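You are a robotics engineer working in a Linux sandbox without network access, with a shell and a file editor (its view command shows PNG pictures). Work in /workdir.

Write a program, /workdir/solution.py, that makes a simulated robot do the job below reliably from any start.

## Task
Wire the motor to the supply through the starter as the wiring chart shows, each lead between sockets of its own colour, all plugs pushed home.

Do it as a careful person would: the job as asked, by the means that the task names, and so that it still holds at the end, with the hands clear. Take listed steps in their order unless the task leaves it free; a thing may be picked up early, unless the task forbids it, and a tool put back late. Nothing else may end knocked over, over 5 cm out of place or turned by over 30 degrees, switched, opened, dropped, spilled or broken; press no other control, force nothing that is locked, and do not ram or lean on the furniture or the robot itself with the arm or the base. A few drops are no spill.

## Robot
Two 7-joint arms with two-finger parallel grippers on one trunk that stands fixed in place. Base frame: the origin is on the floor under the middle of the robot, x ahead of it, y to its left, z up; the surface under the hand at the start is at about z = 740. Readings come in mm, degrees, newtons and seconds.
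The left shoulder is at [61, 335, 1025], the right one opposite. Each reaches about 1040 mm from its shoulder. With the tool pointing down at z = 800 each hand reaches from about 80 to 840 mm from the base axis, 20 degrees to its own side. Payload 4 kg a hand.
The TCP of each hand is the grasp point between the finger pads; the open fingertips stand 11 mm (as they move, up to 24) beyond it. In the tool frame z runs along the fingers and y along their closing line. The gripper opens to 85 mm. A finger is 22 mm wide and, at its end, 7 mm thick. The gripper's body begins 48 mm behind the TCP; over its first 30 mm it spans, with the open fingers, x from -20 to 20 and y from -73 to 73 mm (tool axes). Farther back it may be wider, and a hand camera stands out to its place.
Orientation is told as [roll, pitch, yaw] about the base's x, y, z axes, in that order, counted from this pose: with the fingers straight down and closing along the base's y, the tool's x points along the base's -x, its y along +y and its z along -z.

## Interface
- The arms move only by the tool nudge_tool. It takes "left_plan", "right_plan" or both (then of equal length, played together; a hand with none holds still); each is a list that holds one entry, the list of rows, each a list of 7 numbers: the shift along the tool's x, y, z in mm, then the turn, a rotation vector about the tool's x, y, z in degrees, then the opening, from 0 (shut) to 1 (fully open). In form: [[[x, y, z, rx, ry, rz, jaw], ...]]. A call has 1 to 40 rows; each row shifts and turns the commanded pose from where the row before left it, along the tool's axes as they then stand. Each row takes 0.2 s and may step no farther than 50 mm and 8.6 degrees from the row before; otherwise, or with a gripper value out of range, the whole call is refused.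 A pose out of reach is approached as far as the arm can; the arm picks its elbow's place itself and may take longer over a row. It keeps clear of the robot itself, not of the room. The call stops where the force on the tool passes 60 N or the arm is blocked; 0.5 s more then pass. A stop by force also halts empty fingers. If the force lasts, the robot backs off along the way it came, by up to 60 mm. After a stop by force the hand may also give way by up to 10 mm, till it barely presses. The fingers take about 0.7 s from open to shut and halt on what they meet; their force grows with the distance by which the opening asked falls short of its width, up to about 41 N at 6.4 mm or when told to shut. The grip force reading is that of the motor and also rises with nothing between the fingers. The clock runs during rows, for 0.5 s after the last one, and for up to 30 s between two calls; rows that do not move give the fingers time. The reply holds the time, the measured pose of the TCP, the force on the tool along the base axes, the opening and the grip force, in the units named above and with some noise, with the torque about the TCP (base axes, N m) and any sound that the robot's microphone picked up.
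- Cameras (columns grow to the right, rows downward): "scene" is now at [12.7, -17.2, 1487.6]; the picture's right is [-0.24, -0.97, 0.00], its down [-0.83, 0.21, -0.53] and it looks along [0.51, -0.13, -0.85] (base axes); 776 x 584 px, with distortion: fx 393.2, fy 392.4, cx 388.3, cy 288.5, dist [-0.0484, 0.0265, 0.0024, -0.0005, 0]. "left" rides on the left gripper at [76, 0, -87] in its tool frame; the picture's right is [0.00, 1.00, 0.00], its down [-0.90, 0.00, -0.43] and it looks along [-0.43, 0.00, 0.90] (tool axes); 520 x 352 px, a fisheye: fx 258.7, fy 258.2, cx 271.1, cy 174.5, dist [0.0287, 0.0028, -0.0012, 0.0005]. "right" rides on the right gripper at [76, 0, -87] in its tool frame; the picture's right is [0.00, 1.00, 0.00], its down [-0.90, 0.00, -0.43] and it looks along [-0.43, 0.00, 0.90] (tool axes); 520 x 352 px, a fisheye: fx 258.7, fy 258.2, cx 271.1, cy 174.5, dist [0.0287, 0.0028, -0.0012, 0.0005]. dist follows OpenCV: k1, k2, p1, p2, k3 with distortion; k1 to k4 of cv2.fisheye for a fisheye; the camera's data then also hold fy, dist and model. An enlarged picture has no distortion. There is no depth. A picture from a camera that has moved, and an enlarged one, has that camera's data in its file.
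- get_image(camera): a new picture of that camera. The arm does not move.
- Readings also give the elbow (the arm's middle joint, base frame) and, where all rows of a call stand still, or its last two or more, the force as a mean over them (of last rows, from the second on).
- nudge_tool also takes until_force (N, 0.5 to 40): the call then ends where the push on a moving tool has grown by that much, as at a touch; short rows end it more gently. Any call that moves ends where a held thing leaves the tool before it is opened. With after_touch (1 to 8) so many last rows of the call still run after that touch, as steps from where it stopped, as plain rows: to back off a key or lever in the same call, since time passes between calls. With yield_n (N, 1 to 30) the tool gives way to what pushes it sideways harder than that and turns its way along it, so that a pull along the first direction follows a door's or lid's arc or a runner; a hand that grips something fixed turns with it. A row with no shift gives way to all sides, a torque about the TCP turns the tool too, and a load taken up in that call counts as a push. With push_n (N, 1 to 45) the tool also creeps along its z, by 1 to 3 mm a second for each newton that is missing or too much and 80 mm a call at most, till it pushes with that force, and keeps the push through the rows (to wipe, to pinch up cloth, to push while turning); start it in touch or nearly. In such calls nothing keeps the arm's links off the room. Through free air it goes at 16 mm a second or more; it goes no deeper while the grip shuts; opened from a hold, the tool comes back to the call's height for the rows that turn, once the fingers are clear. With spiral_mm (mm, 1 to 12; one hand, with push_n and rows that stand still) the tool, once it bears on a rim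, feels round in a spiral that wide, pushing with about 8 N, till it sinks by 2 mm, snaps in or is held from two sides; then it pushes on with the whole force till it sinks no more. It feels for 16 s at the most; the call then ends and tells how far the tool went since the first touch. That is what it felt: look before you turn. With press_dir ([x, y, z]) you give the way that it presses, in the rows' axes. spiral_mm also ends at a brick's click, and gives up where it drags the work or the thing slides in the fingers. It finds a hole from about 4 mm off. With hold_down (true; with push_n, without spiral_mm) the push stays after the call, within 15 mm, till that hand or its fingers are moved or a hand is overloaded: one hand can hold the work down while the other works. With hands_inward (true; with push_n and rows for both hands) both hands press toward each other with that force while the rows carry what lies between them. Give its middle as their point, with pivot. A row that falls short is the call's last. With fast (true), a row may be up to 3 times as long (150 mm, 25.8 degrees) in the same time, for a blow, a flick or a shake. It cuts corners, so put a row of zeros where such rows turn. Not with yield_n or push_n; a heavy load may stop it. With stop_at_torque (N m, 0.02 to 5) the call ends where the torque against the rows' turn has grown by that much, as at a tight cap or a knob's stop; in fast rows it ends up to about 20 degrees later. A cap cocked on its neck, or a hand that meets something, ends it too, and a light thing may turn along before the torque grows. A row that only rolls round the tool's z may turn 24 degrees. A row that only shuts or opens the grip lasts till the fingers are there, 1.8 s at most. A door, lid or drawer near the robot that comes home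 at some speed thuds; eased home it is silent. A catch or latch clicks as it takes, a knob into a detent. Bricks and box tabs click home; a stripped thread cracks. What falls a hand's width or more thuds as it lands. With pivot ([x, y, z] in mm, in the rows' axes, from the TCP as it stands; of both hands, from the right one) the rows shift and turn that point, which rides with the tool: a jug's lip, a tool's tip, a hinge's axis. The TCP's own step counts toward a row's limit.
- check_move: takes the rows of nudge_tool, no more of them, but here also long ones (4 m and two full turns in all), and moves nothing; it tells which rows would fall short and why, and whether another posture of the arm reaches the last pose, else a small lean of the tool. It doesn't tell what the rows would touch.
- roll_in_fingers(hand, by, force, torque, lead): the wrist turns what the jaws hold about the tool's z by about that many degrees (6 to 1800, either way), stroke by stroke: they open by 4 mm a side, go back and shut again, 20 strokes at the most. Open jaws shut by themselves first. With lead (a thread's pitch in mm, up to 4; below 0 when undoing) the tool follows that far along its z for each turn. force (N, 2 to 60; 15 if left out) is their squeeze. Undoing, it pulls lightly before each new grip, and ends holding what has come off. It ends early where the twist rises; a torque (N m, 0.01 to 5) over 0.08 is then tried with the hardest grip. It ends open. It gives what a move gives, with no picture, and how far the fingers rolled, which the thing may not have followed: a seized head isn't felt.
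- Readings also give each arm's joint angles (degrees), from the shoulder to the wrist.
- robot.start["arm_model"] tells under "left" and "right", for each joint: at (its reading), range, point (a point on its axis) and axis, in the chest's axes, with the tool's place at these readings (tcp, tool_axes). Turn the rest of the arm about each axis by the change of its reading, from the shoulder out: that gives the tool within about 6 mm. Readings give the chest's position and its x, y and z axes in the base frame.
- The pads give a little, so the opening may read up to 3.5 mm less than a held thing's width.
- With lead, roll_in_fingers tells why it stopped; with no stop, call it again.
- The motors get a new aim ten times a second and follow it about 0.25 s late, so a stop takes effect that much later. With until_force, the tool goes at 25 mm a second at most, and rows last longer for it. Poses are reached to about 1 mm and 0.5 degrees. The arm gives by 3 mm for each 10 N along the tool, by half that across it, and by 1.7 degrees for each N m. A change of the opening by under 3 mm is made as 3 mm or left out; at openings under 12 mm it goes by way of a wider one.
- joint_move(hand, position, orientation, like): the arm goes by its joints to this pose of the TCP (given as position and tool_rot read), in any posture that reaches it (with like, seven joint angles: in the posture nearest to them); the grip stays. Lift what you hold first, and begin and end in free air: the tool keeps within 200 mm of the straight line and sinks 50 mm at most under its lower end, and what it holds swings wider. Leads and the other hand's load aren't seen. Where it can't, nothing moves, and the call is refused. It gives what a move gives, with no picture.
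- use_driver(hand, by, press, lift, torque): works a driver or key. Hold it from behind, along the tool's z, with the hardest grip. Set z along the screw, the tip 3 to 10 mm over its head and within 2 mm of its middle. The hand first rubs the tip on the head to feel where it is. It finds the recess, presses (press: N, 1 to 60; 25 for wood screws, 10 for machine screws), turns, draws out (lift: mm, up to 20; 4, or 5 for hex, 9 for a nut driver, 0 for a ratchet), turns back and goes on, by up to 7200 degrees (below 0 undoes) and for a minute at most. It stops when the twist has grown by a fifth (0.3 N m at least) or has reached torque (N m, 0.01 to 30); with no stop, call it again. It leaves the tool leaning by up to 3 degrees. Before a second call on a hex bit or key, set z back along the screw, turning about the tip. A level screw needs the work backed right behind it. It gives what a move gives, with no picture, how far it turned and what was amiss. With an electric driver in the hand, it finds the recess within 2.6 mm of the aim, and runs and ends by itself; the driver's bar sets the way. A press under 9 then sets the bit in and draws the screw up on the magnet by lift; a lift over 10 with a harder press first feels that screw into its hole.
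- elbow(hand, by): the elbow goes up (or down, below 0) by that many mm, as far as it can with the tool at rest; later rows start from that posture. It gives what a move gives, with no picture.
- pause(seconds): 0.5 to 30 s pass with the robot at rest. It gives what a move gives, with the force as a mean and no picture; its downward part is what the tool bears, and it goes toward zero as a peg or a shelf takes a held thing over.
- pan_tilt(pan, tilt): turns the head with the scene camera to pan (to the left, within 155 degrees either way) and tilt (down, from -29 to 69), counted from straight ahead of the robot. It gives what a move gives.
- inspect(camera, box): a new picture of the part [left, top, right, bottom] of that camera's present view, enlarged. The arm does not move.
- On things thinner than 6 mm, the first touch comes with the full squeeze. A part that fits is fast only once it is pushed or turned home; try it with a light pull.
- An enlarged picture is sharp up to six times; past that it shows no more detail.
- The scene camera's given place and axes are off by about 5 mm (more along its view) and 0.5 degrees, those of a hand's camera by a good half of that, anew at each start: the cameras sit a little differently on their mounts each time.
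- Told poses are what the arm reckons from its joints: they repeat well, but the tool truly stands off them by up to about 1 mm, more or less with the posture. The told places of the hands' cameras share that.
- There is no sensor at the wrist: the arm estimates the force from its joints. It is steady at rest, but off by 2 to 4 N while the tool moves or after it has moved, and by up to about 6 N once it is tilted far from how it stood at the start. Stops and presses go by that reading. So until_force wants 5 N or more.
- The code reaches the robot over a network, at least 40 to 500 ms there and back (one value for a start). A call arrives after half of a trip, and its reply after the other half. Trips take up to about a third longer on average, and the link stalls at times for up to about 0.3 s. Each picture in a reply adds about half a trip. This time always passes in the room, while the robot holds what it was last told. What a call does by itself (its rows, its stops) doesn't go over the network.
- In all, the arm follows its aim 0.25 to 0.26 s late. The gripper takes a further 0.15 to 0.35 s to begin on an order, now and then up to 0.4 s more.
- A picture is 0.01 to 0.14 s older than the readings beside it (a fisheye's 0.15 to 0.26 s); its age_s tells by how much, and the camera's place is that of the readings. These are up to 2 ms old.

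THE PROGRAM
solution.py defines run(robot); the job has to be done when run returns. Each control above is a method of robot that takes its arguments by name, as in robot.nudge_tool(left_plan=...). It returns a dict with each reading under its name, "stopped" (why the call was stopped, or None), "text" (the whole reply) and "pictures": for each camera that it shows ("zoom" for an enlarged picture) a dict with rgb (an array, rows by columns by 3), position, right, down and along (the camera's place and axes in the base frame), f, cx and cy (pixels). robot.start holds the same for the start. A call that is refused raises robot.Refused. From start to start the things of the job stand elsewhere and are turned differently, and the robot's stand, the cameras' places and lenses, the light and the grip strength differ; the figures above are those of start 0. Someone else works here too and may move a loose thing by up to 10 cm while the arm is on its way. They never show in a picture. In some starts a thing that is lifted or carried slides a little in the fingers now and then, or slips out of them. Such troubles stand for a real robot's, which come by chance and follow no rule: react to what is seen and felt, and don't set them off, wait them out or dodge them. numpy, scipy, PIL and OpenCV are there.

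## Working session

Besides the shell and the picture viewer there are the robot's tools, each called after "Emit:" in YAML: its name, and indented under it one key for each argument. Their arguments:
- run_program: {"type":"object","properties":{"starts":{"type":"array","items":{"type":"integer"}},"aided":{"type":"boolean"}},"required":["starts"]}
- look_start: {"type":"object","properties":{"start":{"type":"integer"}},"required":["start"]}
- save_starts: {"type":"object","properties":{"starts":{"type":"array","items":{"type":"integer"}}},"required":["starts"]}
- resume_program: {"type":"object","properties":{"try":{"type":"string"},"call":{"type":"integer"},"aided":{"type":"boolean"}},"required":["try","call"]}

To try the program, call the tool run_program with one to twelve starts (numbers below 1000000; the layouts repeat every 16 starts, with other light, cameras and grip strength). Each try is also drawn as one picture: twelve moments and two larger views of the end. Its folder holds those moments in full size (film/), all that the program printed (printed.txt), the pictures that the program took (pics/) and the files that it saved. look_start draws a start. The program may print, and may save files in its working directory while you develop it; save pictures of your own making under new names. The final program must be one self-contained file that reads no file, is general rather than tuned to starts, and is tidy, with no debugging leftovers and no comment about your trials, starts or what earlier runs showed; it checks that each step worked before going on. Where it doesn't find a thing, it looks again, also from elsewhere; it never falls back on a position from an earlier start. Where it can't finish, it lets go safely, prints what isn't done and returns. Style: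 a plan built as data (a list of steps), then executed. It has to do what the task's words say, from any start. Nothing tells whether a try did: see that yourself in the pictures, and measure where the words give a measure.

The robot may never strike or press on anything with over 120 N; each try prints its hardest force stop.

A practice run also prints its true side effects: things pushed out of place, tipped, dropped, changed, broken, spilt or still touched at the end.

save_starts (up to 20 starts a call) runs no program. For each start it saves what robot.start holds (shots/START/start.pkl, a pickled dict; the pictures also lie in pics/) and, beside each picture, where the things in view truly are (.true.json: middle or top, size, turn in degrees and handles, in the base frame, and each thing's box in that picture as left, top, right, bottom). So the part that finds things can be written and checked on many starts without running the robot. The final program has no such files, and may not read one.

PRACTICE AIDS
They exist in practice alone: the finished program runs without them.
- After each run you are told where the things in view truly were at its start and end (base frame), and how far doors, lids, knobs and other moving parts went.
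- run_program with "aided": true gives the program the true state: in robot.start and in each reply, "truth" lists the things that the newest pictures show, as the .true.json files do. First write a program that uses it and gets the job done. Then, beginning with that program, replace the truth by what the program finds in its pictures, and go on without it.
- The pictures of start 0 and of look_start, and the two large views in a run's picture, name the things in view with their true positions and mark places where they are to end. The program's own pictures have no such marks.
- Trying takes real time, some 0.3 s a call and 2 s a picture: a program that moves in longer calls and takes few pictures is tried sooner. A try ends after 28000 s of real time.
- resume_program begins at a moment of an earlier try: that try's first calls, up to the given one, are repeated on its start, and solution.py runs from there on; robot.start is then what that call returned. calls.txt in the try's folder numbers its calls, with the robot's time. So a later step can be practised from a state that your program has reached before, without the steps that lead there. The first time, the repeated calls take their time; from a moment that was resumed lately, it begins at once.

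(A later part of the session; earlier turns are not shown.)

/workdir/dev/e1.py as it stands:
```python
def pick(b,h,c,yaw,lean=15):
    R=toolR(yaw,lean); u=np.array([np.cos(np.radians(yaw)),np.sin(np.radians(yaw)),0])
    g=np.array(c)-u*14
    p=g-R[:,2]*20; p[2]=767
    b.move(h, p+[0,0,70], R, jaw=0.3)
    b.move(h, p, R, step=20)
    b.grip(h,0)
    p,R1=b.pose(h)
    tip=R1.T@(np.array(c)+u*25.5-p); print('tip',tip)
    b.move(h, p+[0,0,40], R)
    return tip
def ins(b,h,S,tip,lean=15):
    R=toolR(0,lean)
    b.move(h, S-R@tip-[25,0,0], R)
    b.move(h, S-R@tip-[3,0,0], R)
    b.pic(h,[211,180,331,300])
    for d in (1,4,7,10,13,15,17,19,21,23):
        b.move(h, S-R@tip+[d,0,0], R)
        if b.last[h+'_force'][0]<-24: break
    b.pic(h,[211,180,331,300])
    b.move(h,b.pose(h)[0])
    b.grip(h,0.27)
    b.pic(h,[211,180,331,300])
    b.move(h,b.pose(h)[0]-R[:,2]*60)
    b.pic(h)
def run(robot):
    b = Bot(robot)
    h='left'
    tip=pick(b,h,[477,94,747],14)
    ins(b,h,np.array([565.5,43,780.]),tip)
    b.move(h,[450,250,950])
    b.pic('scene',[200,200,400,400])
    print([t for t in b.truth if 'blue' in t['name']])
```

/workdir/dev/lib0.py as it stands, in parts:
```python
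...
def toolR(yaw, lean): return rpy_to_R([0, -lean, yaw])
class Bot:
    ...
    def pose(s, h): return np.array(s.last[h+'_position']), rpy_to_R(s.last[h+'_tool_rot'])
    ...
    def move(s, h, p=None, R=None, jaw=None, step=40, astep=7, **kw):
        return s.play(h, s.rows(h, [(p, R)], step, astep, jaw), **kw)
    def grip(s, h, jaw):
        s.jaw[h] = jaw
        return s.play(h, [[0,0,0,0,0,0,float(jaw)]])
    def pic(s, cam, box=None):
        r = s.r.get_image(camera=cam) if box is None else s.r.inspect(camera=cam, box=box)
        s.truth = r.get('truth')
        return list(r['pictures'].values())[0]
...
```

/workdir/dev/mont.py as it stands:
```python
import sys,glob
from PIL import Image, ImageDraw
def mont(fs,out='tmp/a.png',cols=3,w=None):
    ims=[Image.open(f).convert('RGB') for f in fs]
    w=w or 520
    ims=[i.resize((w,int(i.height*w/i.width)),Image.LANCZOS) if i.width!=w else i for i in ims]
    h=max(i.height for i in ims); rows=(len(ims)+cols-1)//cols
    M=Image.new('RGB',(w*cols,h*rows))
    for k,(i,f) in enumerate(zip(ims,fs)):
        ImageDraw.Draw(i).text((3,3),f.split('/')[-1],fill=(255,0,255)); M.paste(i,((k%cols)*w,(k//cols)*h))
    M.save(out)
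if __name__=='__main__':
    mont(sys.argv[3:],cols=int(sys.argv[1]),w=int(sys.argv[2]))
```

View /workdir/tmp/a.png

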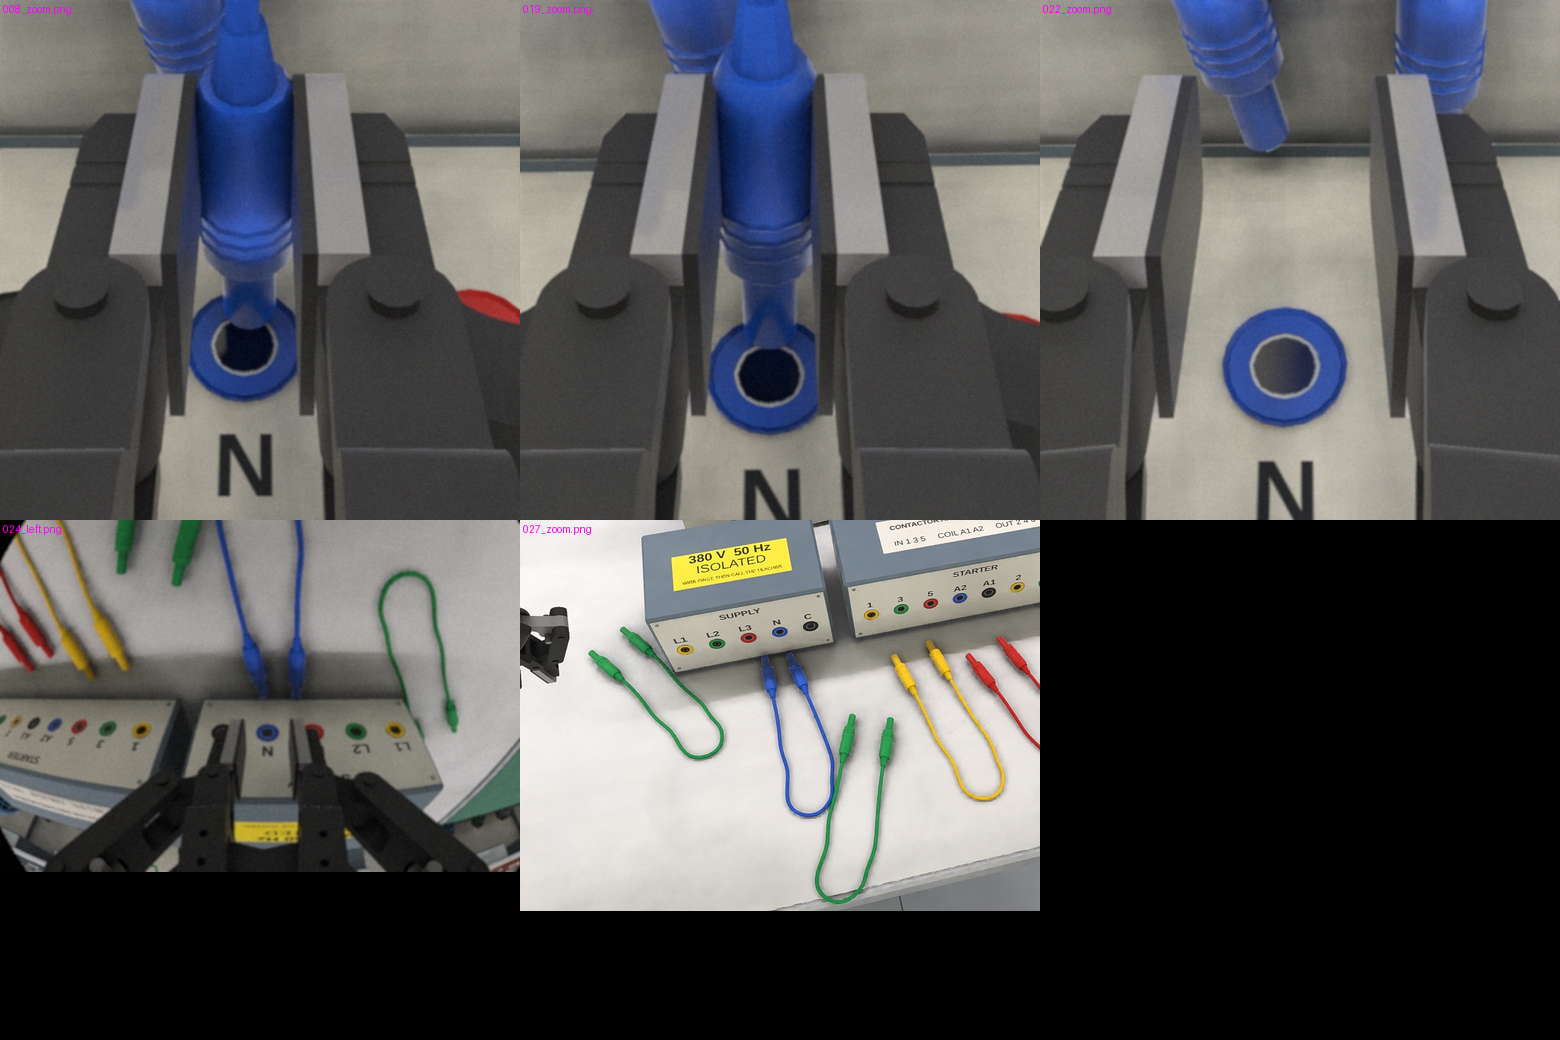

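```bash
cd /workdir; sed -i 's/565.5,43,780./565.5,43,785./; s/(1,4,7,10,13,15,17,19,21,23)/(1,4,7,10,13,16,19,22,25,28,31,34)/' dev/e1.py; cat dev/lib0.py dev/e1.py > solution.py
```

```text
(no output)
```

Emit:
run_program:
  starts: [0]
  aided: true

```text
start 0: the program ran to its end; ended at 26 s after 25 calls; force stops 0; side effects: none; picture: runs/007_start0/film.png
truly, at the start (base frame, mm): yellow lead middle [395.0, -134.0, 743.0]; yellow plug middle [502.0, -87.0, 747.0], turned -77.0 degrees; yellow plug middle [512.0, -132.0, 747.0], turned -77.0 degrees; green lead middle [513.0, 175.0, 743.0]; green plug middle [596.0, 255.0, 747.0], turned -54.0 degrees; green plug middle [623.0, 218.0, 747.0], turned -54.0 degrees; red lead middle [352.0, -344.0, 743.0]; red plug middle [459.0, -297.0, 747.0], turned -77.0 degrees; red plug middle [469.0, -342.0, 747.0], turned -77.0 degrees; blue lead middle [371.0, 44.0, 743.0]; blue plug middle [477.0, 94.0, 747.0], turned -76.0 degrees; blue plug middle [487.0, 50.0, 747.0], turned -76.0 degrees; black lead middle [280.0, -471.0, 743.0]; black plug middle [397.0, -470.0, 747.0], turned -100.0 degrees; black plug middle [388.0, -515.0, 747.0], turned -100.0 degrees; yellow lead middle [411.0, -430.0, 743.0]
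truly, at the end (base frame, mm): yellow lead middle [395.0, -134.0, 743.0]; yellow plug middle [502.0, -87.0, 747.0], turned -77.0 degrees; yellow plug middle [512.0, -132.0, 747.0], turned -77.0 degrees; green lead middle [513.0, 175.0, 743.0]; green plug middle [596.0, 255.0, 747.0], turned -54.0 degrees; green plug middle [623.0, 218.0, 747.0], turned -54.0 degrees; red lead middle [352.0, -344.0, 743.0]; red plug middle [459.0, -297.0, 747.0], turned -77.0 degrees; red plug middle [469.0, -342.0, 747.0], turned -77.0 degrees; blue lead middle [434.0, 35.0, 753.0]; blue plug middle [551.0, 44.0, 784.0], turned -90.0 degrees; blue plug middle [539.0, 32.0, 747.0], turned -76.0 degrees; black lead middle [280.0, -471.0, 743.0]; black plug middle [397.0, -470.0, 747.0], turned -100.0 degrees; black plug middle [388.0, -515.0, 747.0], turned -100.0 degrees; yellow lead middle [411.0, -430.0, 743.0]
1.0, 2.3] w 13.6 40.9  err [-0.2  0.  -0.1] wall 1.3 []
tip [-38.1  -0.1  30.9]
t 6.7 left [458.2, 90.2, 807.2] [-0.1, -15.1, 14.1] F [2.4, 0.8, 0.0] w 13.6 40.6  err [0.  0.8 0.3] wall 2.7 []
t 7.8 left [496.7, 43.8, 804.0] [0.0, -15.2, 0.2] F [1.7, 1.7, -1.1] w 13.6 40.6  err [ 1.   0.7 -1. ] wall 2.6 []
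t 8.8 left [518.5, 43.3, 804.7] [0.1, -14.9, 0.1] F [2.4, 1.4, 0.1] w 13.6 40.7  err [ 0.8  0.2 -0.3] wall 2.1 []
t 10.2 left [521.6, 43.5, 805.2] [0.1, -15.0, 0.1] F [1.5, 0.2, -0.3] w 13.6 40.8  err [-0.1  0.4  0.2] wall 1.6 []
t 11.1 left [524.5, 43.4, 805.1] [0.1, -14.9, 0.1] F [-2.1, 0.7, 0.4] w 13.6 41.1  err [-0.2  0.3  0.1] wall 1.3 []
t 12.1 left [525.4, 43.3, 805.0] [0.2, -14.8, 0.0] F [-4.3, 1.0, 1.1] w 13.6 40.9  err [-2.3  0.2  0. ] wall 1.5 []
t 13.1 left [526.2, 43.2, 804.5] [0.3, -14.6, 0.0] F [-7.1, 2.1, 1.9] w 13.6 40.8  err [-4.5  0.1 -0.5] wall 1.3 []
t 14.0 left [530.8, 43.3, 804.3] [0.2, -14.6, 0.0] F [-3.6, 0.9, -1.3] w 13.6 40.7  err [-2.9  0.2 -0.7] wall 1.3 []
t 15.0 left [531.8, 43.2, 804.5] [0.2, -14.4, 0.0] F [-7.9, 1.1, 1.0] w 13.6 40.4  err [-4.9  0.1 -0.5] wall 1.2 []
t 15.9 left [532.3, 43.1, 804.5] [0.3, -14.2, 0.0] F [-11.3, 2.3, 3.2] w 13.6 40.7  err [-7.4 -0.  -0.5] wall 1.1 []
t 16.9 left [532.6, 43.4, 804.2] [0.4, -13.9, -0.1] F [-15.4, 3.4, 4.8] w 13.6 40.8  err [-10.1   0.3  -0.8] wall 1.1 []
t 17.9 left [532.8, 43.3, 804.3] [0.6, -13.6, -0.1] F [-20.6, 4.8, 6.9] w 13.6 41.2  err [-12.9   0.2  -0.7] wall 1.2 []
t 18.8 left [533.1, 43.2, 804.3] [0.8, -13.2, -0.2] F [-26.0, 6.1, 8.6] w 13.6 40.7  err [-15.6   0.1  -0.7] wall 0.9 []
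t 20.2 left [532.7, 43.6, 804.0] [0.2, -14.7, 0.0] F [0.1, 2.7, 2.5] w 13.6 40.5  err [-0.4  0.4 -0.3] wall 1.3 []
t 21.6 left [533.3, 43.5, 804.3] [0.1, -15.3, 0.0] F [1.6, 1.7, 1.3] w 22.8 0.1  err [0.2 0.3 0. ] wall 1.2 []
t 23.2 left [518.1, 44.6, 862.6] [0.0, -15.0, 0.0] F [3.9, -1.3, 0.0] w 22.8 0.0  err [0.3 1.1 0.3] wall 0.8 []
t 25.7 left [450.1, 250.4, 950.0] [0.0, -15.1, 0.0] F [3.4, 2.7, 0.3] w 22.8 0.0  err [0.1 0.4 0. ] wall 1.2 []
[{'name': 'blue lead', 'centre': [434.0, 35.0, 753.0], 'corners': [[507.0, 24.0, 747.0], [518.0, 44.0, 783.0], [373.0, 61.0, 747.0], [367.0, 30.0, 742.0]], 'top_z': 783.0}, {'name': 'blue plug', 'centre': [551.0, 44.0, 784.0], 'size': [14.0, 14.0, 51.0], 'yaw': -90.0, 'tilt': 92, 'foot_top_z': [776.0, 793.0]}, {'name': 'blue plug', 'centre': [539.0, 32.0, 747.0], 'size': [14.0, 14.0, 51.0], 'yaw': -76.0, 'tilt': 90, 'foot_top_z': [739.0, 755.0]}]
```

```bash
cd /workdir; python3 dev/mont.py 3 520 $(ls runs/007_start0/pics/*.png | tail -n +4)
```

```text
(no output)
```

View /workdir/tmp/a.png

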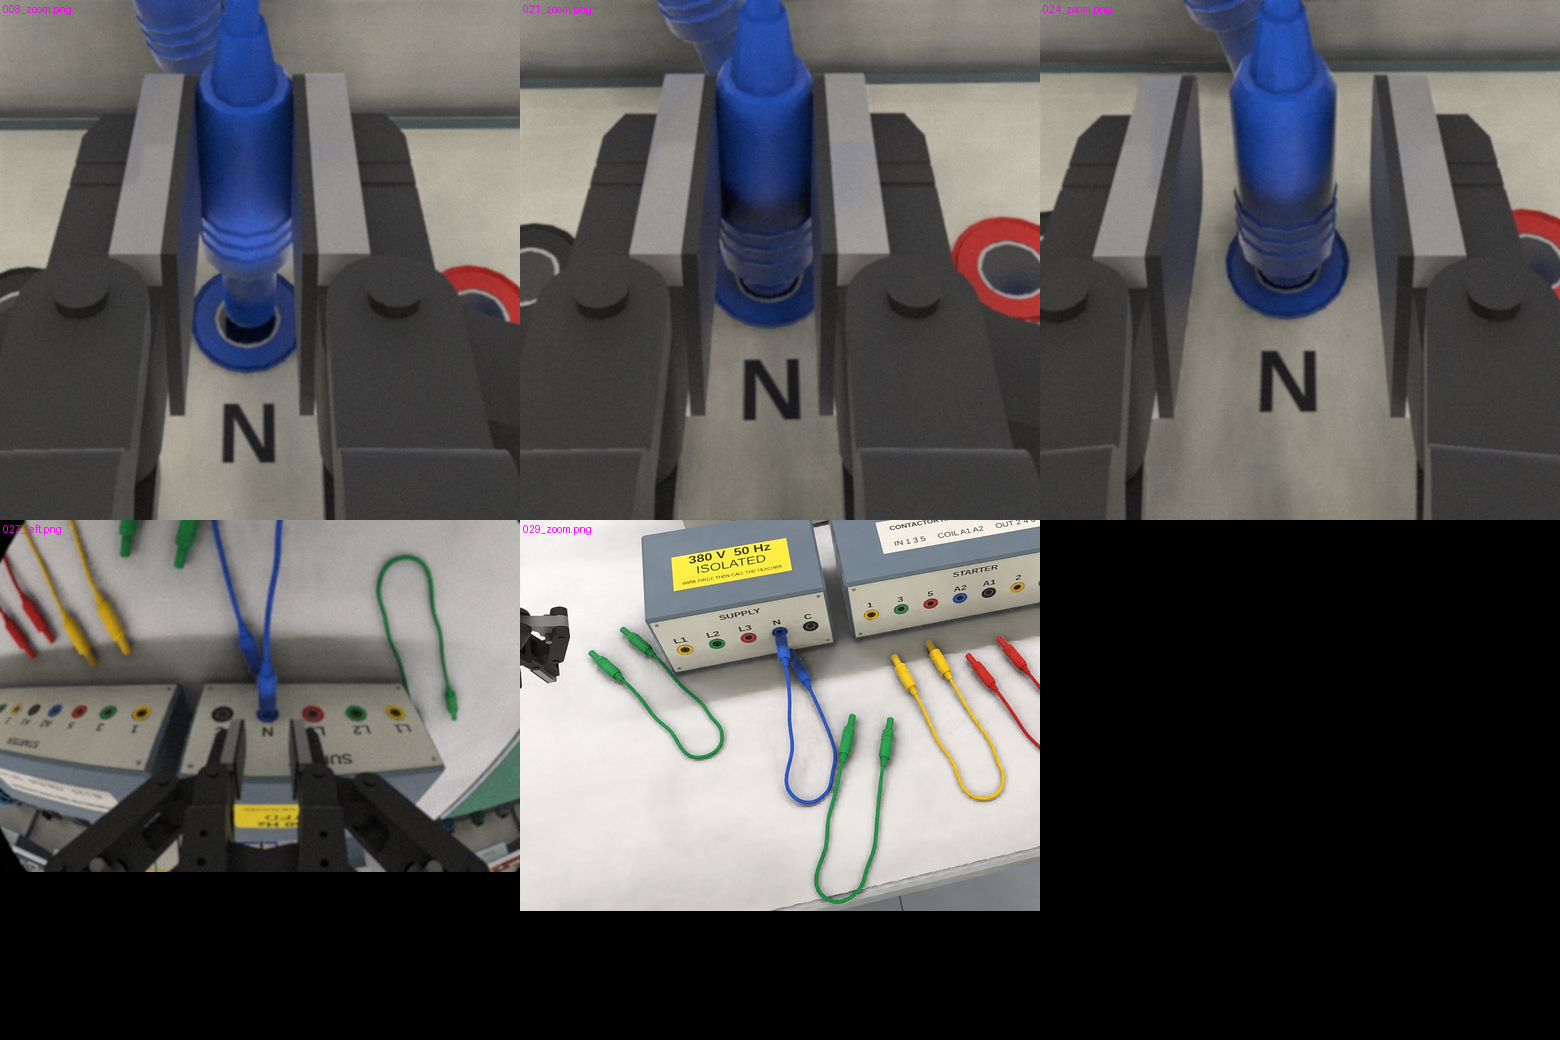

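```bash
cd /workdir; cat runs/007_start0/calls.txt | tail -8; cat > dev/e1.py <<'EOF'
def run(robot):
    b = Bot(robot)
    h='left'
    R=toolR(0,15)
    b.move('right',[480,-100,900],toolR(45,20))
    b.move('right',[510,-10,800],toolR(70,30))
    p=b.pic('right')
    b.pic('right',[211,130,351,270])
    b.move('right',[480,-100,900],toolR(45,20))
    b.move('right',[480,-250,1000],toolR(0,0))
    b.move(h,[510,43,860],R,jaw=0.27)
    b.move(h,[512,43.5,803],R)
    b.grip(h,0.10)
    b.pic(h,[211,180,331,300])
    for d in range(0,40,4):
        b.move(h,[514+d,43.5,803],R)
        if b.last[h+'_force'][0]<-45: break
    b.pic(h,[211,180,331,300])
    b.move(h,[512,43.5,803],R)
    b.grip(h,0.27)
    b.move(h,[533.3, 43.5, 804.3],R)
    b.pic(h,[211,180,331,300])
    print([t for t in b.truth if 'blue' in t['name']])
EOF
cat dev/lib0.py dev/e1.py > solution.py
```

```text
18 19.1 s inspect
19 20.2 s nudge_tool
20 21.6 s nudge_tool
21 21.8 s inspect
22 23.2 s nudge_tool
23 23.5 s get_image
24 25.7 s nudge_tool
25 26.0 s inspect
```

Emit:
resume_program:
  try: "007_start0"
  call: 24
  aided: true

```text
start 0: the program ran to its end; ended at 56 s after 25 calls; force stops 1, the hardest at 73 N; side effects: none; picture: runs/008_start0/film.png
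truly, at the start (base frame, mm): yellow lead middle [395.0, -134.0, 743.0]; yellow plug middle [502.0, -87.0, 747.0], turned -77.0 degrees; yellow plug middle [512.0, -132.0, 747.0], turned -77.0 degrees; green lead middle [513.0, 175.0, 743.0]; green plug middle [596.0, 255.0, 747.0], turned -54.0 degrees; green plug middle [623.0, 218.0, 747.0], turned -54.0 degrees; red lead middle [352.0, -344.0, 743.0]; red plug middle [459.0, -297.0, 747.0], turned -77.0 degrees; red plug middle [469.0, -342.0, 747.0], turned -77.0 degrees; blue lead middle [371.0, 44.0, 743.0]; blue plug middle [477.0, 94.0, 747.0], turned -76.0 degrees; blue plug middle [487.0, 50.0, 747.0], turned -76.0 degrees; black lead middle [280.0, -471.0, 743.0]; black plug middle [397.0, -470.0, 747.0], turned -100.0 degrees; black plug middle [388.0, -515.0, 747.0], turned -100.0 degrees; yellow lead middle [411.0, -430.0, 743.0]
truly, at the end (base frame, mm): yellow lead middle [395.0, -134.0, 743.0]; yellow plug middle [502.0, -87.0, 747.0], turned -77.0 degrees; yellow plug middle [512.0, -132.0, 747.0], turned -77.0 degrees; green lead middle [513.0, 175.0, 743.0]; green plug middle [596.0, 255.0, 747.0], turned -54.0 degrees; green plug middle [623.0, 218.0, 747.0], turned -54.0 degrees; red lead middle [352.0, -344.0, 743.0]; red plug middle [459.0, -297.0, 747.0], turned -77.0 degrees; red plug middle [469.0, -342.0, 747.0], turned -77.0 degrees; blue lead middle [423.0, 42.0, 743.0]; blue plug middle [536.0, 70.0, 747.0], turned -86.0 degrees; blue plug middle [539.0, 31.0, 747.0], turned -84.0 degrees; black lead middle [280.0, -471.0, 743.0]; black plug middle [397.0, -470.0, 747.0], turned -100.0 degrees; black plug middle [388.0, -515.0, 747.0], turned -100.0 degrees; yellow lead middle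 [411.0, -430.0, 743.0]
-1.6] w 85.2 0.0  err [-0.3  0.8 -0.1] wall 1.3 []
t 36.0 right [479.3, -250.0, 999.0] [0.5, 0.1, -0.2] F [-0.5, -1.0, -2.2] w 85.2 0.0  err [-0.7  0.  -1. ] wall 1.2 []
t 38.7 left [510.9, 42.5, 859.7] [0.1, -15.0, 0.0] F [2.8, 1.8, 0.3] w 22.8 0.0  err [ 0.9 -0.5 -0.3] wall 1.6 []
t 39.9 left [512.4, 43.3, 802.3] [0.1, -15.0, 0.0] F [3.5, 1.5, -0.5] w 22.8 0.1  err [ 0.4 -0.2 -0.7] wall 0.6 []
t 42.0 left [512.5, 43.4, 802.7] [0.2, -14.9, 0.1] F [1.4, 3.6, 0.5] w 13.2 21.6  err [ 0.5 -0.1 -0.3] wall 1.7 []
t 43.4 left [512.5, 43.4, 802.7] [0.2, -14.8, 0.1] F [-0.4, 3.4, 0.9] w 13.2 21.5  err [-1.5 -0.1 -0.3] wall 0.9 []
t 44.3 left [512.6, 43.3, 802.7] [0.4, -14.5, -0.1] F [-7.1, 5.2, 3.0] w 13.2 21.6  err [-5.4 -0.2 -0.3] wall 0.8 []
t 45.3 left [513.5, 43.3, 803.1] [0.5, -14.1, -0.2] F [-11.5, 5.6, 6.3] w 13.2 22.2  err [-8.5 -0.2  0.1] wall 1.1 []
t 46.2 left [516.6, 43.3, 802.3] [0.5, -13.9, -0.2] F [-14.8, 5.3, 6.5] w 13.6 22.6  err [-9.4 -0.2 -0.7] wall 1.3 []
t 47.2 left [521.8, 43.1, 801.8] [0.5, -14.0, -0.1] F [-13.0, 6.4, 5.1] w 13.6 23.5  err [-8.2 -0.4 -1.2] wall 1.2 []
t 48.1 left [525.2, 43.2, 801.0] [0.5, -13.9, -0.2] F [-13.8, 5.3, 3.3] w 13.6 22.7  err [-8.8 -0.3 -2. ] wall 1.7 []
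t 49.1 left [527.6, 43.0, 800.6] [0.5, -13.7, -0.2] F [-14.9, 4.8, 2.6] w 13.6 21.9  err [-10.4  -0.5  -2.4] wall 1.2 []
t 50.1 left [530.1, 43.2, 799.9] [0.6, -13.6, -0.2] F [-17.2, 4.0, 3.2] w 13.6 21.1  err [-11.9  -0.3  -3.1] wall 0.9 []
t 51.0 left [533.3, 43.1, 799.6] [0.6, -13.4, -0.2] F [-17.6, 3.0, 3.1] w 13.6 21.8  err [-12.7  -0.4  -3.4] wall 0.9 []
t 52.0 left [537.2, 43.2, 799.0] [0.7, -13.4, -0.2] F [-18.9, 4.1, 2.0] w 13.6 21.4  err [-12.8  -0.3  -4. ] wall 1.0 []
t 53.4 left [513.7, 42.9, 803.2] [0.1, -15.1, 0.0] F [2.2, 0.9, -1.3] w 13.2 20.7  err [ 1.7 -0.6  0.2] wall 1.6 []
t 54.7 left [512.5, 42.6, 802.8] [0.1, -15.0, 0.0] F [2.7, -0.3, -1.0] w 22.8 0.0  err [ 0.5 -0.9 -0.2] wall 2.2 []
t 55.7 left [534.0, 42.7, 803.9] [0.1, -14.9, 0.0] F [2.5, 1.7, 1.8] w 22.8 0.1  err [ 0.7 -0.8 -0.4] wall 0.5 []
[{'name': 'blue lead', 'centre': [423.0, 42.0, 743.0], 'corners': [[357.0, 25.0, 742.0], [506.0, 28.0, 747.0], [503.0, 68.0, 747.0], [357.0, 57.0, 742.0]], 'top_z': 747.0}, {'name': 'blue plug', 'centre': [536.0, 70.0, 747.0], 'size': [14.0, 14.0, 51.0], 'yaw': -86.0, 'tilt': 90, 'foot_top_z': [740.0, 754.0]}, {'name': 'blue plug', 'centre': [539.0, 31.0, 747.0], 'size': [14.0, 14.0, 51.0], 'yaw': -84.0, 'tilt': 90, 'foot_top_z': [740.0, 754.0]}]
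```

```bash
cd /workdir; head -5 runs/008_start0/printed.txt; python3 dev/mont.py 3 520 $(ls runs/008_start0/pics/*.png | tail -n 5)
```

```text
t 28.9 right [480.6, -100.9, 900.5] [-0.2, -20.1, 45.0] F [-1.3, -1.1, -1.7] w 85.2 0.0  err [ 0.6 -0.9  0.5] wall 1.6 []
t 30.6 right [505.5, -25.8, 814.5] [0.3, -28.0, 66.2] F [-1.2, -1.1, -1.2] w 85.2 0.1 stopped in row 4 (right hand): the force on the tool passed  err [0. 0. 0.] wall 1.2 []
t 33.7 right [479.7, -99.2, 899.9] [0.5, -20.1, 44.8] F [-2.0, -1.8, -1.6] w 85.2 0.0  err [-0.3  0.8 -0.1] wall 1.3 []
t 36.0 right [479.3, -250.0, 999.0] [0.5, 0.1, -0.2] F [-0.5, -1.0, -2.2] w 85.2 0.0  err [-0.7  0.  -1. ] wall 1.2 []
t 38.7 left [510.9, 42.5, 859.7] [0.1, -15.0, 0.0] F [2.8, 1.8, 0.3] w 22.8 0.0  err [ 0.9 -0.5 -0.3] wall 1.6 []
```

View /workdir/tmp/a.png

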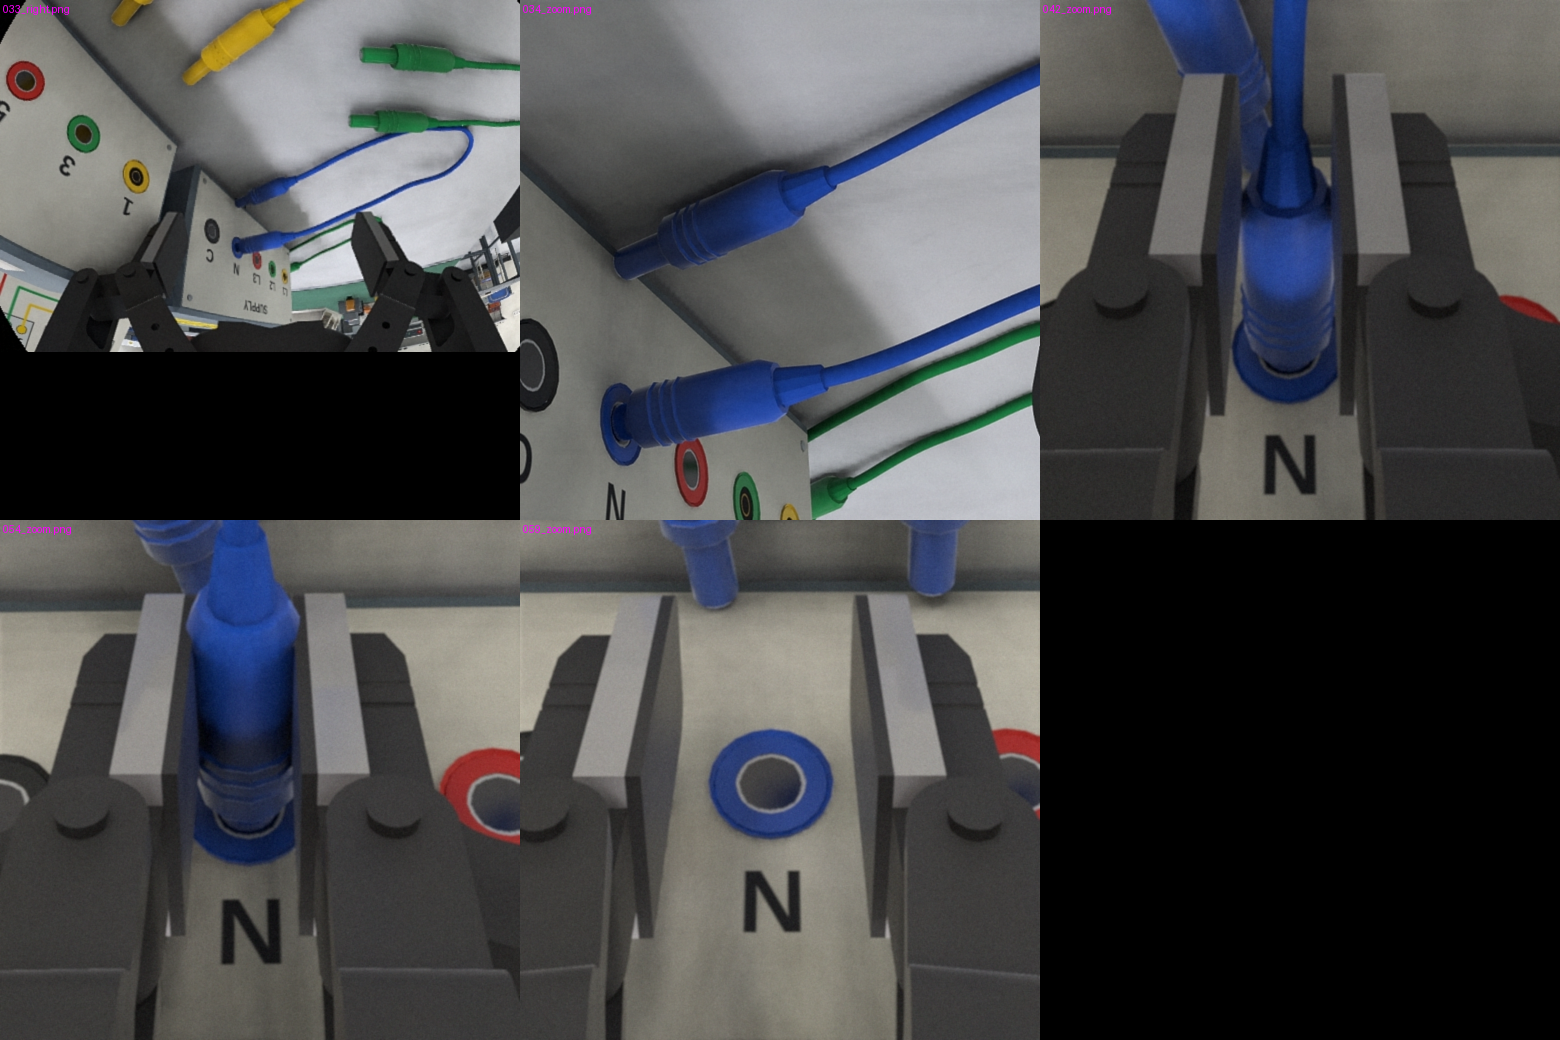

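```bash
cd /workdir; cat > dev/e1.py <<'EOF'
def run(robot):
    b = Bot(robot)
    h='left'
    R=toolR(0,15)
    b.move(h,[503,43,860],R,jaw=0.27)
    b.move(h,[503,43.5,803],R)
    b.grip(h,0.09)
    b.pic(h,[211,180,331,300])
    for d in range(0,60,4):
        b.move(h,[506+d,43.5,803],R)
        if b.last[h+'_force'][0]<-45: break
    b.pic(h,[211,180,331,300])
    print([t for t in b.truth if 'blue plug' in t['name']])
    b.move(h,b.pose(h)[0]-[1,0,0],R)
    b.grip(h,0.27)
    b.move(h,[533.3, 43.5, 804.3],R)
    b.pic(h,[211,180,331,300])
    print([t for t in b.truth if 'blue plug' in t['name']])
    b.grip(h,0)
    for d in range(0,30,2):
        b.move(h,[533-d,43.5,804.3],R)
EOF
cat dev/lib0.py dev/e1.py > solution.py
```

```text
(no output)
```

Emit:
resume_program:
  try: "007_start0"
  call: 24
  aided: true

```text
start 0: the program ran to its end; ended at 59 s after 34 calls; force stops 0; side effects: patch a is still touched; picture: runs/009_start0/film.png
truly, at the start (base frame, mm): yellow lead middle [395.0, -134.0, 743.0]; yellow plug middle [502.0, -87.0, 747.0], turned -77.0 degrees; yellow plug middle [512.0, -132.0, 747.0], turned -77.0 degrees; green lead middle [513.0, 175.0, 743.0]; green plug middle [596.0, 255.0, 747.0], turned -54.0 degrees; green plug middle [623.0, 218.0, 747.0], turned -54.0 degrees; red lead middle [352.0, -344.0, 743.0]; red plug middle [459.0, -297.0, 747.0], turned -77.0 degrees; red plug middle [469.0, -342.0, 747.0], turned -77.0 degrees; blue lead middle [371.0, 44.0, 743.0]; blue plug middle [477.0, 94.0, 747.0], turned -76.0 degrees; blue plug middle [487.0, 50.0, 747.0], turned -76.0 degrees; black lead middle [280.0, -471.0, 743.0]; black plug middle [397.0, -470.0, 747.0], turned -100.0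 degrees; black plug middle [388.0, -515.0, 747.0], turned -100.0 degrees; yellow lead middle [411.0, -430.0, 743.0]
truly, at the end (base frame, mm): yellow lead middle [395.0, -134.0, 743.0]; yellow plug middle [502.0, -87.0, 747.0], turned -77.0 degrees; yellow plug middle [512.0, -132.0, 747.0], turned -77.0 degrees; green lead middle [513.0, 175.0, 743.0]; green plug middle [596.0, 255.0, 747.0], turned -54.0 degrees; green plug middle [623.0, 218.0, 747.0], turned -54.0 degrees; red lead middle [352.0, -344.0, 743.0]; red plug middle [459.0, -297.0, 747.0], turned -77.0 degrees; red plug middle [469.0, -342.0, 747.0], turned -77.0 degrees; blue lead middle [419.0, 36.0, 752.0]; blue plug middle [524.0, 43.0, 784.0], turned -90.0 degrees; blue plug middle [539.0, 33.0, 747.0], turned -83.0 degrees; black lead middle [280.0, -471.0, 743.0]; black plug middle [397.0, -470.0, 747.0], turned -100.0 degrees; black plug middle [388.0, -515.0, 747.0], turned -100.0 degrees; yellow lead middle [411.0, -430.0, 743.0]
top_z': [739.0, 755.0]}]
t 40.6 left [509.1, 42.2, 802.7] [0.2, -14.8, 0.1] F [-0.1, 1.6, -0.8] w 8.0 0.2  err [-0.5  0.4 -0.6] wall 1.6 []
t 42.0 left [509.8, 41.3, 803.0] [0.1, -14.9, 0.0] F [2.8, 2.0, 0.1] w 23.2 0.1  err [ 0.2 -0.5 -0.3] wall 1.3 []
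t 43.0 left [533.3, 43.1, 803.8] [0.1, -14.8, 0.0] F [2.3, -1.3, 0.2] w 23.2 0.2  err [ 0.  -0.4 -0.5] wall 0.5 []
[{'name': 'blue plug', 'centre': [551.0, 44.0, 784.0], 'size': [14.0, 14.0, 51.0], 'yaw': -91.0, 'tilt': 92, 'foot_top_z': [776.0, 793.0]}, {'name': 'blue plug', 'centre': [539.0, 32.0, 747.0], 'size': [14.0, 14.0, 51.0], 'yaw': -76.0, 'tilt': 90, 'foot_top_z': [739.0, 755.0]}]
t 44.9 left [533.7, 43.3, 803.5] [0.1, -14.9, 0.1] F [2.4, -0.6, 1.0] w 13.6 40.8  err [ 0.4 -0.2 -0.8] wall 1.3 []
t 45.9 left [533.7, 43.3, 803.6] [0.1, -14.9, 0.1] F [2.3, -0.4, 1.0] w 13.6 41.0  err [ 0.7 -0.2 -0.7] wall 1.1 []
t 46.8 left [533.7, 43.3, 803.5] [0.1, -15.0, 0.1] F [6.5, -0.5, 0.8] w 13.6 40.9  err [ 2.7 -0.2 -0.8] wall 1.0 []
t 47.8 left [532.5, 43.3, 803.7] [0.0, -15.2, 0.1] F [8.7, -1.0, 0.9] w 13.6 41.1  err [ 3.5 -0.2 -0.6] wall 1.2 []
t 48.7 left [530.0, 43.3, 803.2] [0.1, -15.2, 0.2] F [9.8, 0.8, -0.6] w 13.6 40.9  err [ 3.  -0.2 -1.1] wall 1.5 []
t 49.7 left [528.3, 43.3, 803.3] [0.1, -15.1, 0.1] F [8.5, 0.2, -1.3] w 13.6 41.0  err [ 3.3 -0.2 -1. ] wall 1.4 []
t 50.7 left [523.2, 42.6, 803.6] [0.1, -14.9, 0.0] F [4.5, -2.2, 0.8] w 13.6 40.8  err [ 0.2 -0.9 -0.7] wall 1.5 []
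t 51.6 left [522.0, 42.3, 803.6] [0.2, -14.9, 0.0] F [5.0, -1.3, 0.6] w 13.6 40.8  err [ 1.  -1.2 -0.7] wall 2.1 []
t 52.6 left [520.0, 43.2, 803.5] [0.2, -14.9, 0.0] F [4.5, -1.3, 1.7] w 13.6 40.9  err [ 1.  -0.3 -0.8] wall 2.0 []
t 53.6 left [517.8, 42.6, 803.6] [0.2, -14.9, 0.0] F [2.7, -1.1, 0.0] w 13.6 40.7  err [ 0.8 -0.9 -0.7] wall 1.4 []
t 54.5 left [516.2, 42.9, 803.7] [0.1, -14.9, 0.0] F [3.4, 0.3, -0.4] w 13.6 41.0  err [ 1.2 -0.6 -0.6] wall 1.3 []
t 55.5 left [514.0, 42.7, 803.8] [0.2, -14.9, 0.0] F [4.4, -0.2, 0.3] w 13.6 40.9  err [ 1.  -0.8 -0.5] wall 1.4 []
t 56.4 left [512.0, 43.3, 803.8] [0.2, -14.9, 0.0] F [4.2, 0.3, 1.0] w 13.6 40.3  err [ 1.  -0.2 -0.5] wall 1.4 []
t 57.4 left [509.8, 42.5, 803.9] [0.2, -14.9, 0.0] F [4.9, 0.4, 0.7] w 13.6 40.7  err [ 0.8 -1.  -0.4] wall 1.6 []
t 58.4 left [507.8, 43.0, 803.7] [0.2, -14.9, 0.0] F [4.2, 0.7, 0.5] w 13.6 41.0  err [ 0.8 -0.5 -0.6] wall 1.3 []
t 59.3 left [506.0, 42.4, 803.9] [0.1, -14.9, 0.0] F [3.5, 1.7, 1.5] w 13.6 40.5  err [ 1.  -1.1 -0.4] wall 1.4 []
```

```bash
cd /workdir; head -22 runs/009_start0/printed.txt; python3 dev/mont.py 3 520 $(ls runs/009_start0/pics/*.png | tail -n 3)
```

```text
t 27.7 left [504.1, 42.3, 859.0] [0.2, -14.9, 0.0] F [2.5, 2.0, 2.0] w 22.8 0.0  err [ 1.1 -0.7 -1. ] wall 1.2 []
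t 28.9 left [502.2, 43.1, 802.3] [0.1, -15.0, 0.0] F [2.3, 1.0, -0.2] w 22.8 0.0  err [-0.8 -0.4 -0.7] wall 0.8 []
t 30.2 left [502.9, 43.1, 802.7] [0.0, -15.0, 0.0] F [2.0, 0.8, 0.5] w 8.0 0.1  err [-0.1 -0.4 -0.3] wall 1.4 []
t 31.6 left [506.0, 43.1, 802.6] [0.0, -15.0, 0.0] F [2.0, 0.0, 0.4] w 8.0 0.1  err [ 0.  -0.4 -0.4] wall 1.2 []
t 32.5 left [509.0, 42.6, 802.6] [0.0, -14.9, 0.0] F [-0.7, -0.1, 0.4] w 8.0 0.0  err [-1.  -0.9 -0.4] wall 1.1 []
t 33.5 left [509.4, 42.6, 802.7] [0.2, -14.5, -0.1] F [-8.1, 0.8, 2.8] w 8.0 0.0  err [-4.6 -0.9 -0.3] wall 0.9 []
t 34.5 left [509.5, 42.7, 802.9] [0.3, -14.2, -0.2] F [-13.8, 1.8, 4.9] w 8.0 0.0  err [-8.5 -0.8 -0.1] wall 1.0 []
t 35.4 left [509.7, 42.5, 803.0] [0.5, -13.8, -0.3] F [-19.8, 3.0, 7.3] w 8.0 0.1  err [-12.3  -1.    0. ] wall 1.2 []
t 36.4 left [509.9, 42.3, 803.0] [0.6, -13.4, -0.4] F [-26.5, 4.2, 10.3] w 8.4 0.5  err [-16.1  -1.2   0. ] wall 1.2 []
t 37.3 left [510.2, 42.1, 803.2] [0.7, -12.9, -0.4] F [-33.9, 4.1, 12.6] w 8.4 1.0  err [-19.8  -1.4   0.2] wall 1.0 []
t 38.3 left [510.3, 42.0, 803.2] [0.7, -12.6, -0.5] F [-38.8, 4.8, 13.9] w 8.4 1.2  err [-23.7  -1.5   0.2] wall 1.2 []
t 39.3 left [510.6, 41.8, 803.3] [0.9, -12.2, -0.6] F [-45.1, 5.9, 16.4] w 8.4 1.7  err [-27.4  -1.7   0.3] wall 0.9 []
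[{'name': 'blue plug', 'centre': [551.0, 44.0, 784.0], 'size': [14.0, 14.0, 51.0], 'yaw': -90.0, 'tilt': 92, 'foot_top_z': [776.0, 793.0]}, {'name': 'blue plug', 'centre': [539.0, 32.0, 747.0], 'size': [14.0, 14.0, 51.0], 'yaw': -76.0, 'tilt': 90, 'foot_top_z': [739.0, 755.0]}]
t 40.6 left [509.1, 42.2, 802.7] [0.2, -14.8, 0.1] F [-0.1, 1.6, -0.8] w 8.0 0.2  err [-0.5  0.4 -0.6] wall 1.6 []
t 42.0 left [509.8, 41.3, 803.0] [0.1, -14.9, 0.0] F [2.8, 2.0, 0.1] w 23.2 0.1  err [ 0.2 -0.5 -0.3] wall 1.3 []
t 43.0 left [533.3, 43.1, 803.8] [0.1, -14.8, 0.0] F [2.3, -1.3, 0.2] w 23.2 0.2  err [ 0.  -0.4 -0.5] wall 0.5 []
[{'name': 'blue plug', 'centre': [551.0, 44.0, 784.0], 'size': [14.0, 14.0, 51.0], 'yaw': -91.0, 'tilt': 92, 'foot_top_z': [776.0, 793.0]}, {'name': 'blue plug', 'centre': [539.0, 32.0, 747.0], 'size': [14.0, 14.0, 51.0], 'yaw': -76.0, 'tilt': 90, 'foot_top_z': [739.0, 755.0]}]
t 44.9 left [533.7, 43.3, 803.5] [0.1, -14.9, 0.1] F [2.4, -0.6, 1.0] w 13.6 40.8  err [ 0.4 -0.2 -0.8] wall 1.3 []
t 45.9 left [533.7, 43.3, 803.6] [0.1, -14.9, 0.1] F [2.3, -0.4, 1.0] w 13.6 41.0  err [ 0.7 -0.2 -0.7] wall 1.1 []
t 46.8 left [533.7, 43.3, 803.5] [0.1, -15.0, 0.1] F [6.5, -0.5, 0.8] w 13.6 40.9  err [ 2.7 -0.2 -0.8] wall 1.0 []
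t 47.8 left [532.5, 43.3, 803.7] [0.0, -15.2, 0.1] F [8.7, -1.0, 0.9] w 13.6 41.1  err [ 3.5 -0.2 -0.6] wall 1.2 []
t 48.7 left [530.0, 43.3, 803.2] [0.1, -15.2, 0.2] F [9.8, 0.8, -0.6] w 13.6 40.9  err [ 3.  -0.2 -1.1] wall 1.5 []
```

View /workdir/tmp/a.png

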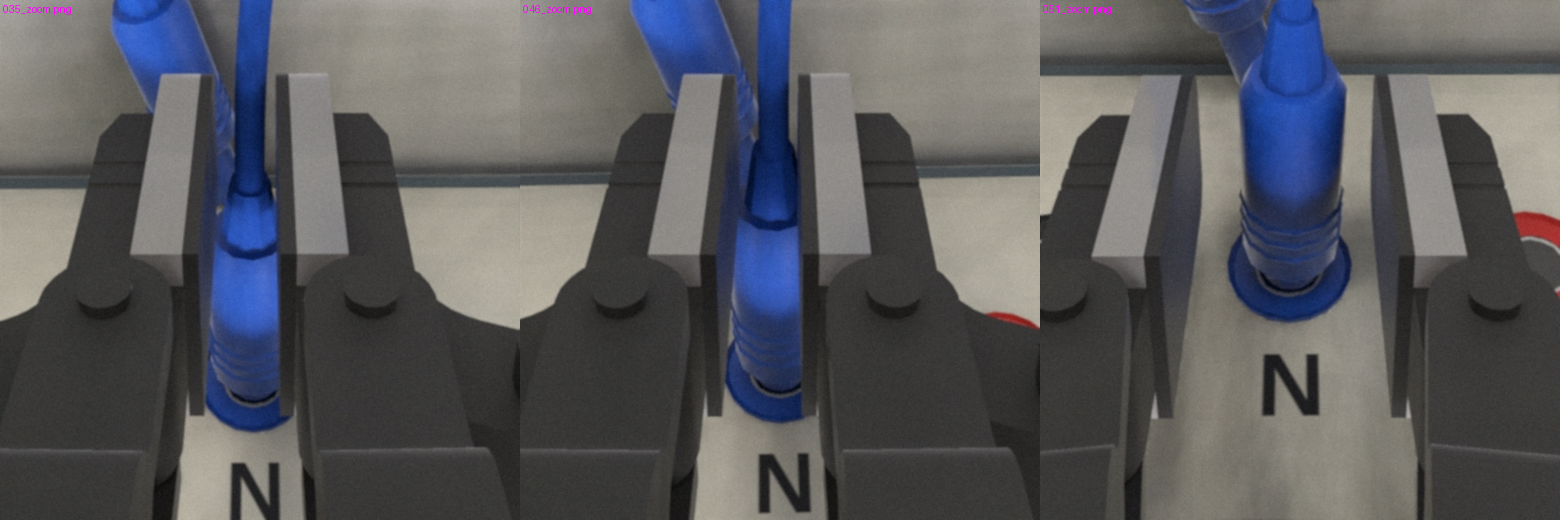

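```bash
cd /workdir; cat > dev/e1.py <<'EOF'
def pick(b,h,c,yaw,lean=15):
    R=toolR(yaw,lean); u=np.array([np.cos(np.radians(yaw)),np.sin(np.radians(yaw)),0])
    g=np.array(c)-u*14
    p=g-R[:,2]*20; p[2]=767
    b.move(h, p+[0,0,130], R, jaw=0.3)
    b.move(h, p, R, step=20)
    b.grip(h,0)
    p,R1=b.pose(h)
    tip=R1.T@(np.array(c)+u*25.5-p)
    return tip
def ins(b,h,S,tip,lean=15):
    R=toolR(0,lean)
    b.move(h, S-R@tip-[15,0,0], R,step=20)
    b.move(h, S-R@tip-[3,0,0], R)
    b.move(h, S-R@tip+[24,0,0], R, step=4)
    b.move(h,b.pose(h)[0])
    b.grip(h,0.27)
    b.move(h,b.pose(h)[0]-R[:,2]*100)
def show(b,cam='scene',box=None):
    b.pic(cam,box)
    L=[t for t in b.truth if 'yellow plug' in t['name']][:2]
    print('    ',[(t['centre'],t['yaw']+90,t['tilt']) for t in L]); return L
def run(robot):
    b = Bot(robot)
    h='left'
    b.move('right',[450,-350,950],toolR(0,0))
    tip=pick(b,h,[502,-87,747],13)
    p=b.pose(h)[0]
    for dz in (60,120,180,240,300,360):
        b.move(h,p+[0,0,dz],step=15)
        robot.pause(seconds=1)
        show(b,'scene',[250,100,550,400])
    b.move(h,[480,120,p[2]+300],toolR(0,15),step=15)
    show(b,'scene',[150,100,450,400])
    b.move(h,[480,120,p[2]+150],toolR(0,15),step=15)
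    show(b,'scene',[150,100,450,400])
    b.move(h,[480,120,p[2]+60],toolR(0,15),step=15)
    show(b,'scene',[150,100,450,400])
    ins(b,h,np.array([564.5,151.5,785]),tip)
    b.move(h,[450,300,950])
    L=show(b,'scene',[200,200,400,400])
    t=min(L,key=lambda t:t['centre'][2])
    tip=pick(b,h,t['centre'],t['yaw']+90)
    b.move(h,b.pose(h)[0]+[-30,0,60],step=20)
    b.move(h,[480,-64.5,830],toolR(0,15),step=20)
    ins(b,h,np.array([564.5,-64.5,785]),tip)
    b.move(h,[450,300,950])
    L=show(b,'scene',[200,200,400,400])
    b.move(h,[430,100,850],toolR(-50,25))
    b.pic(h)
EOF
cat dev/lib0.py dev/e1.py > solution.py
```

```text
(no output)
```

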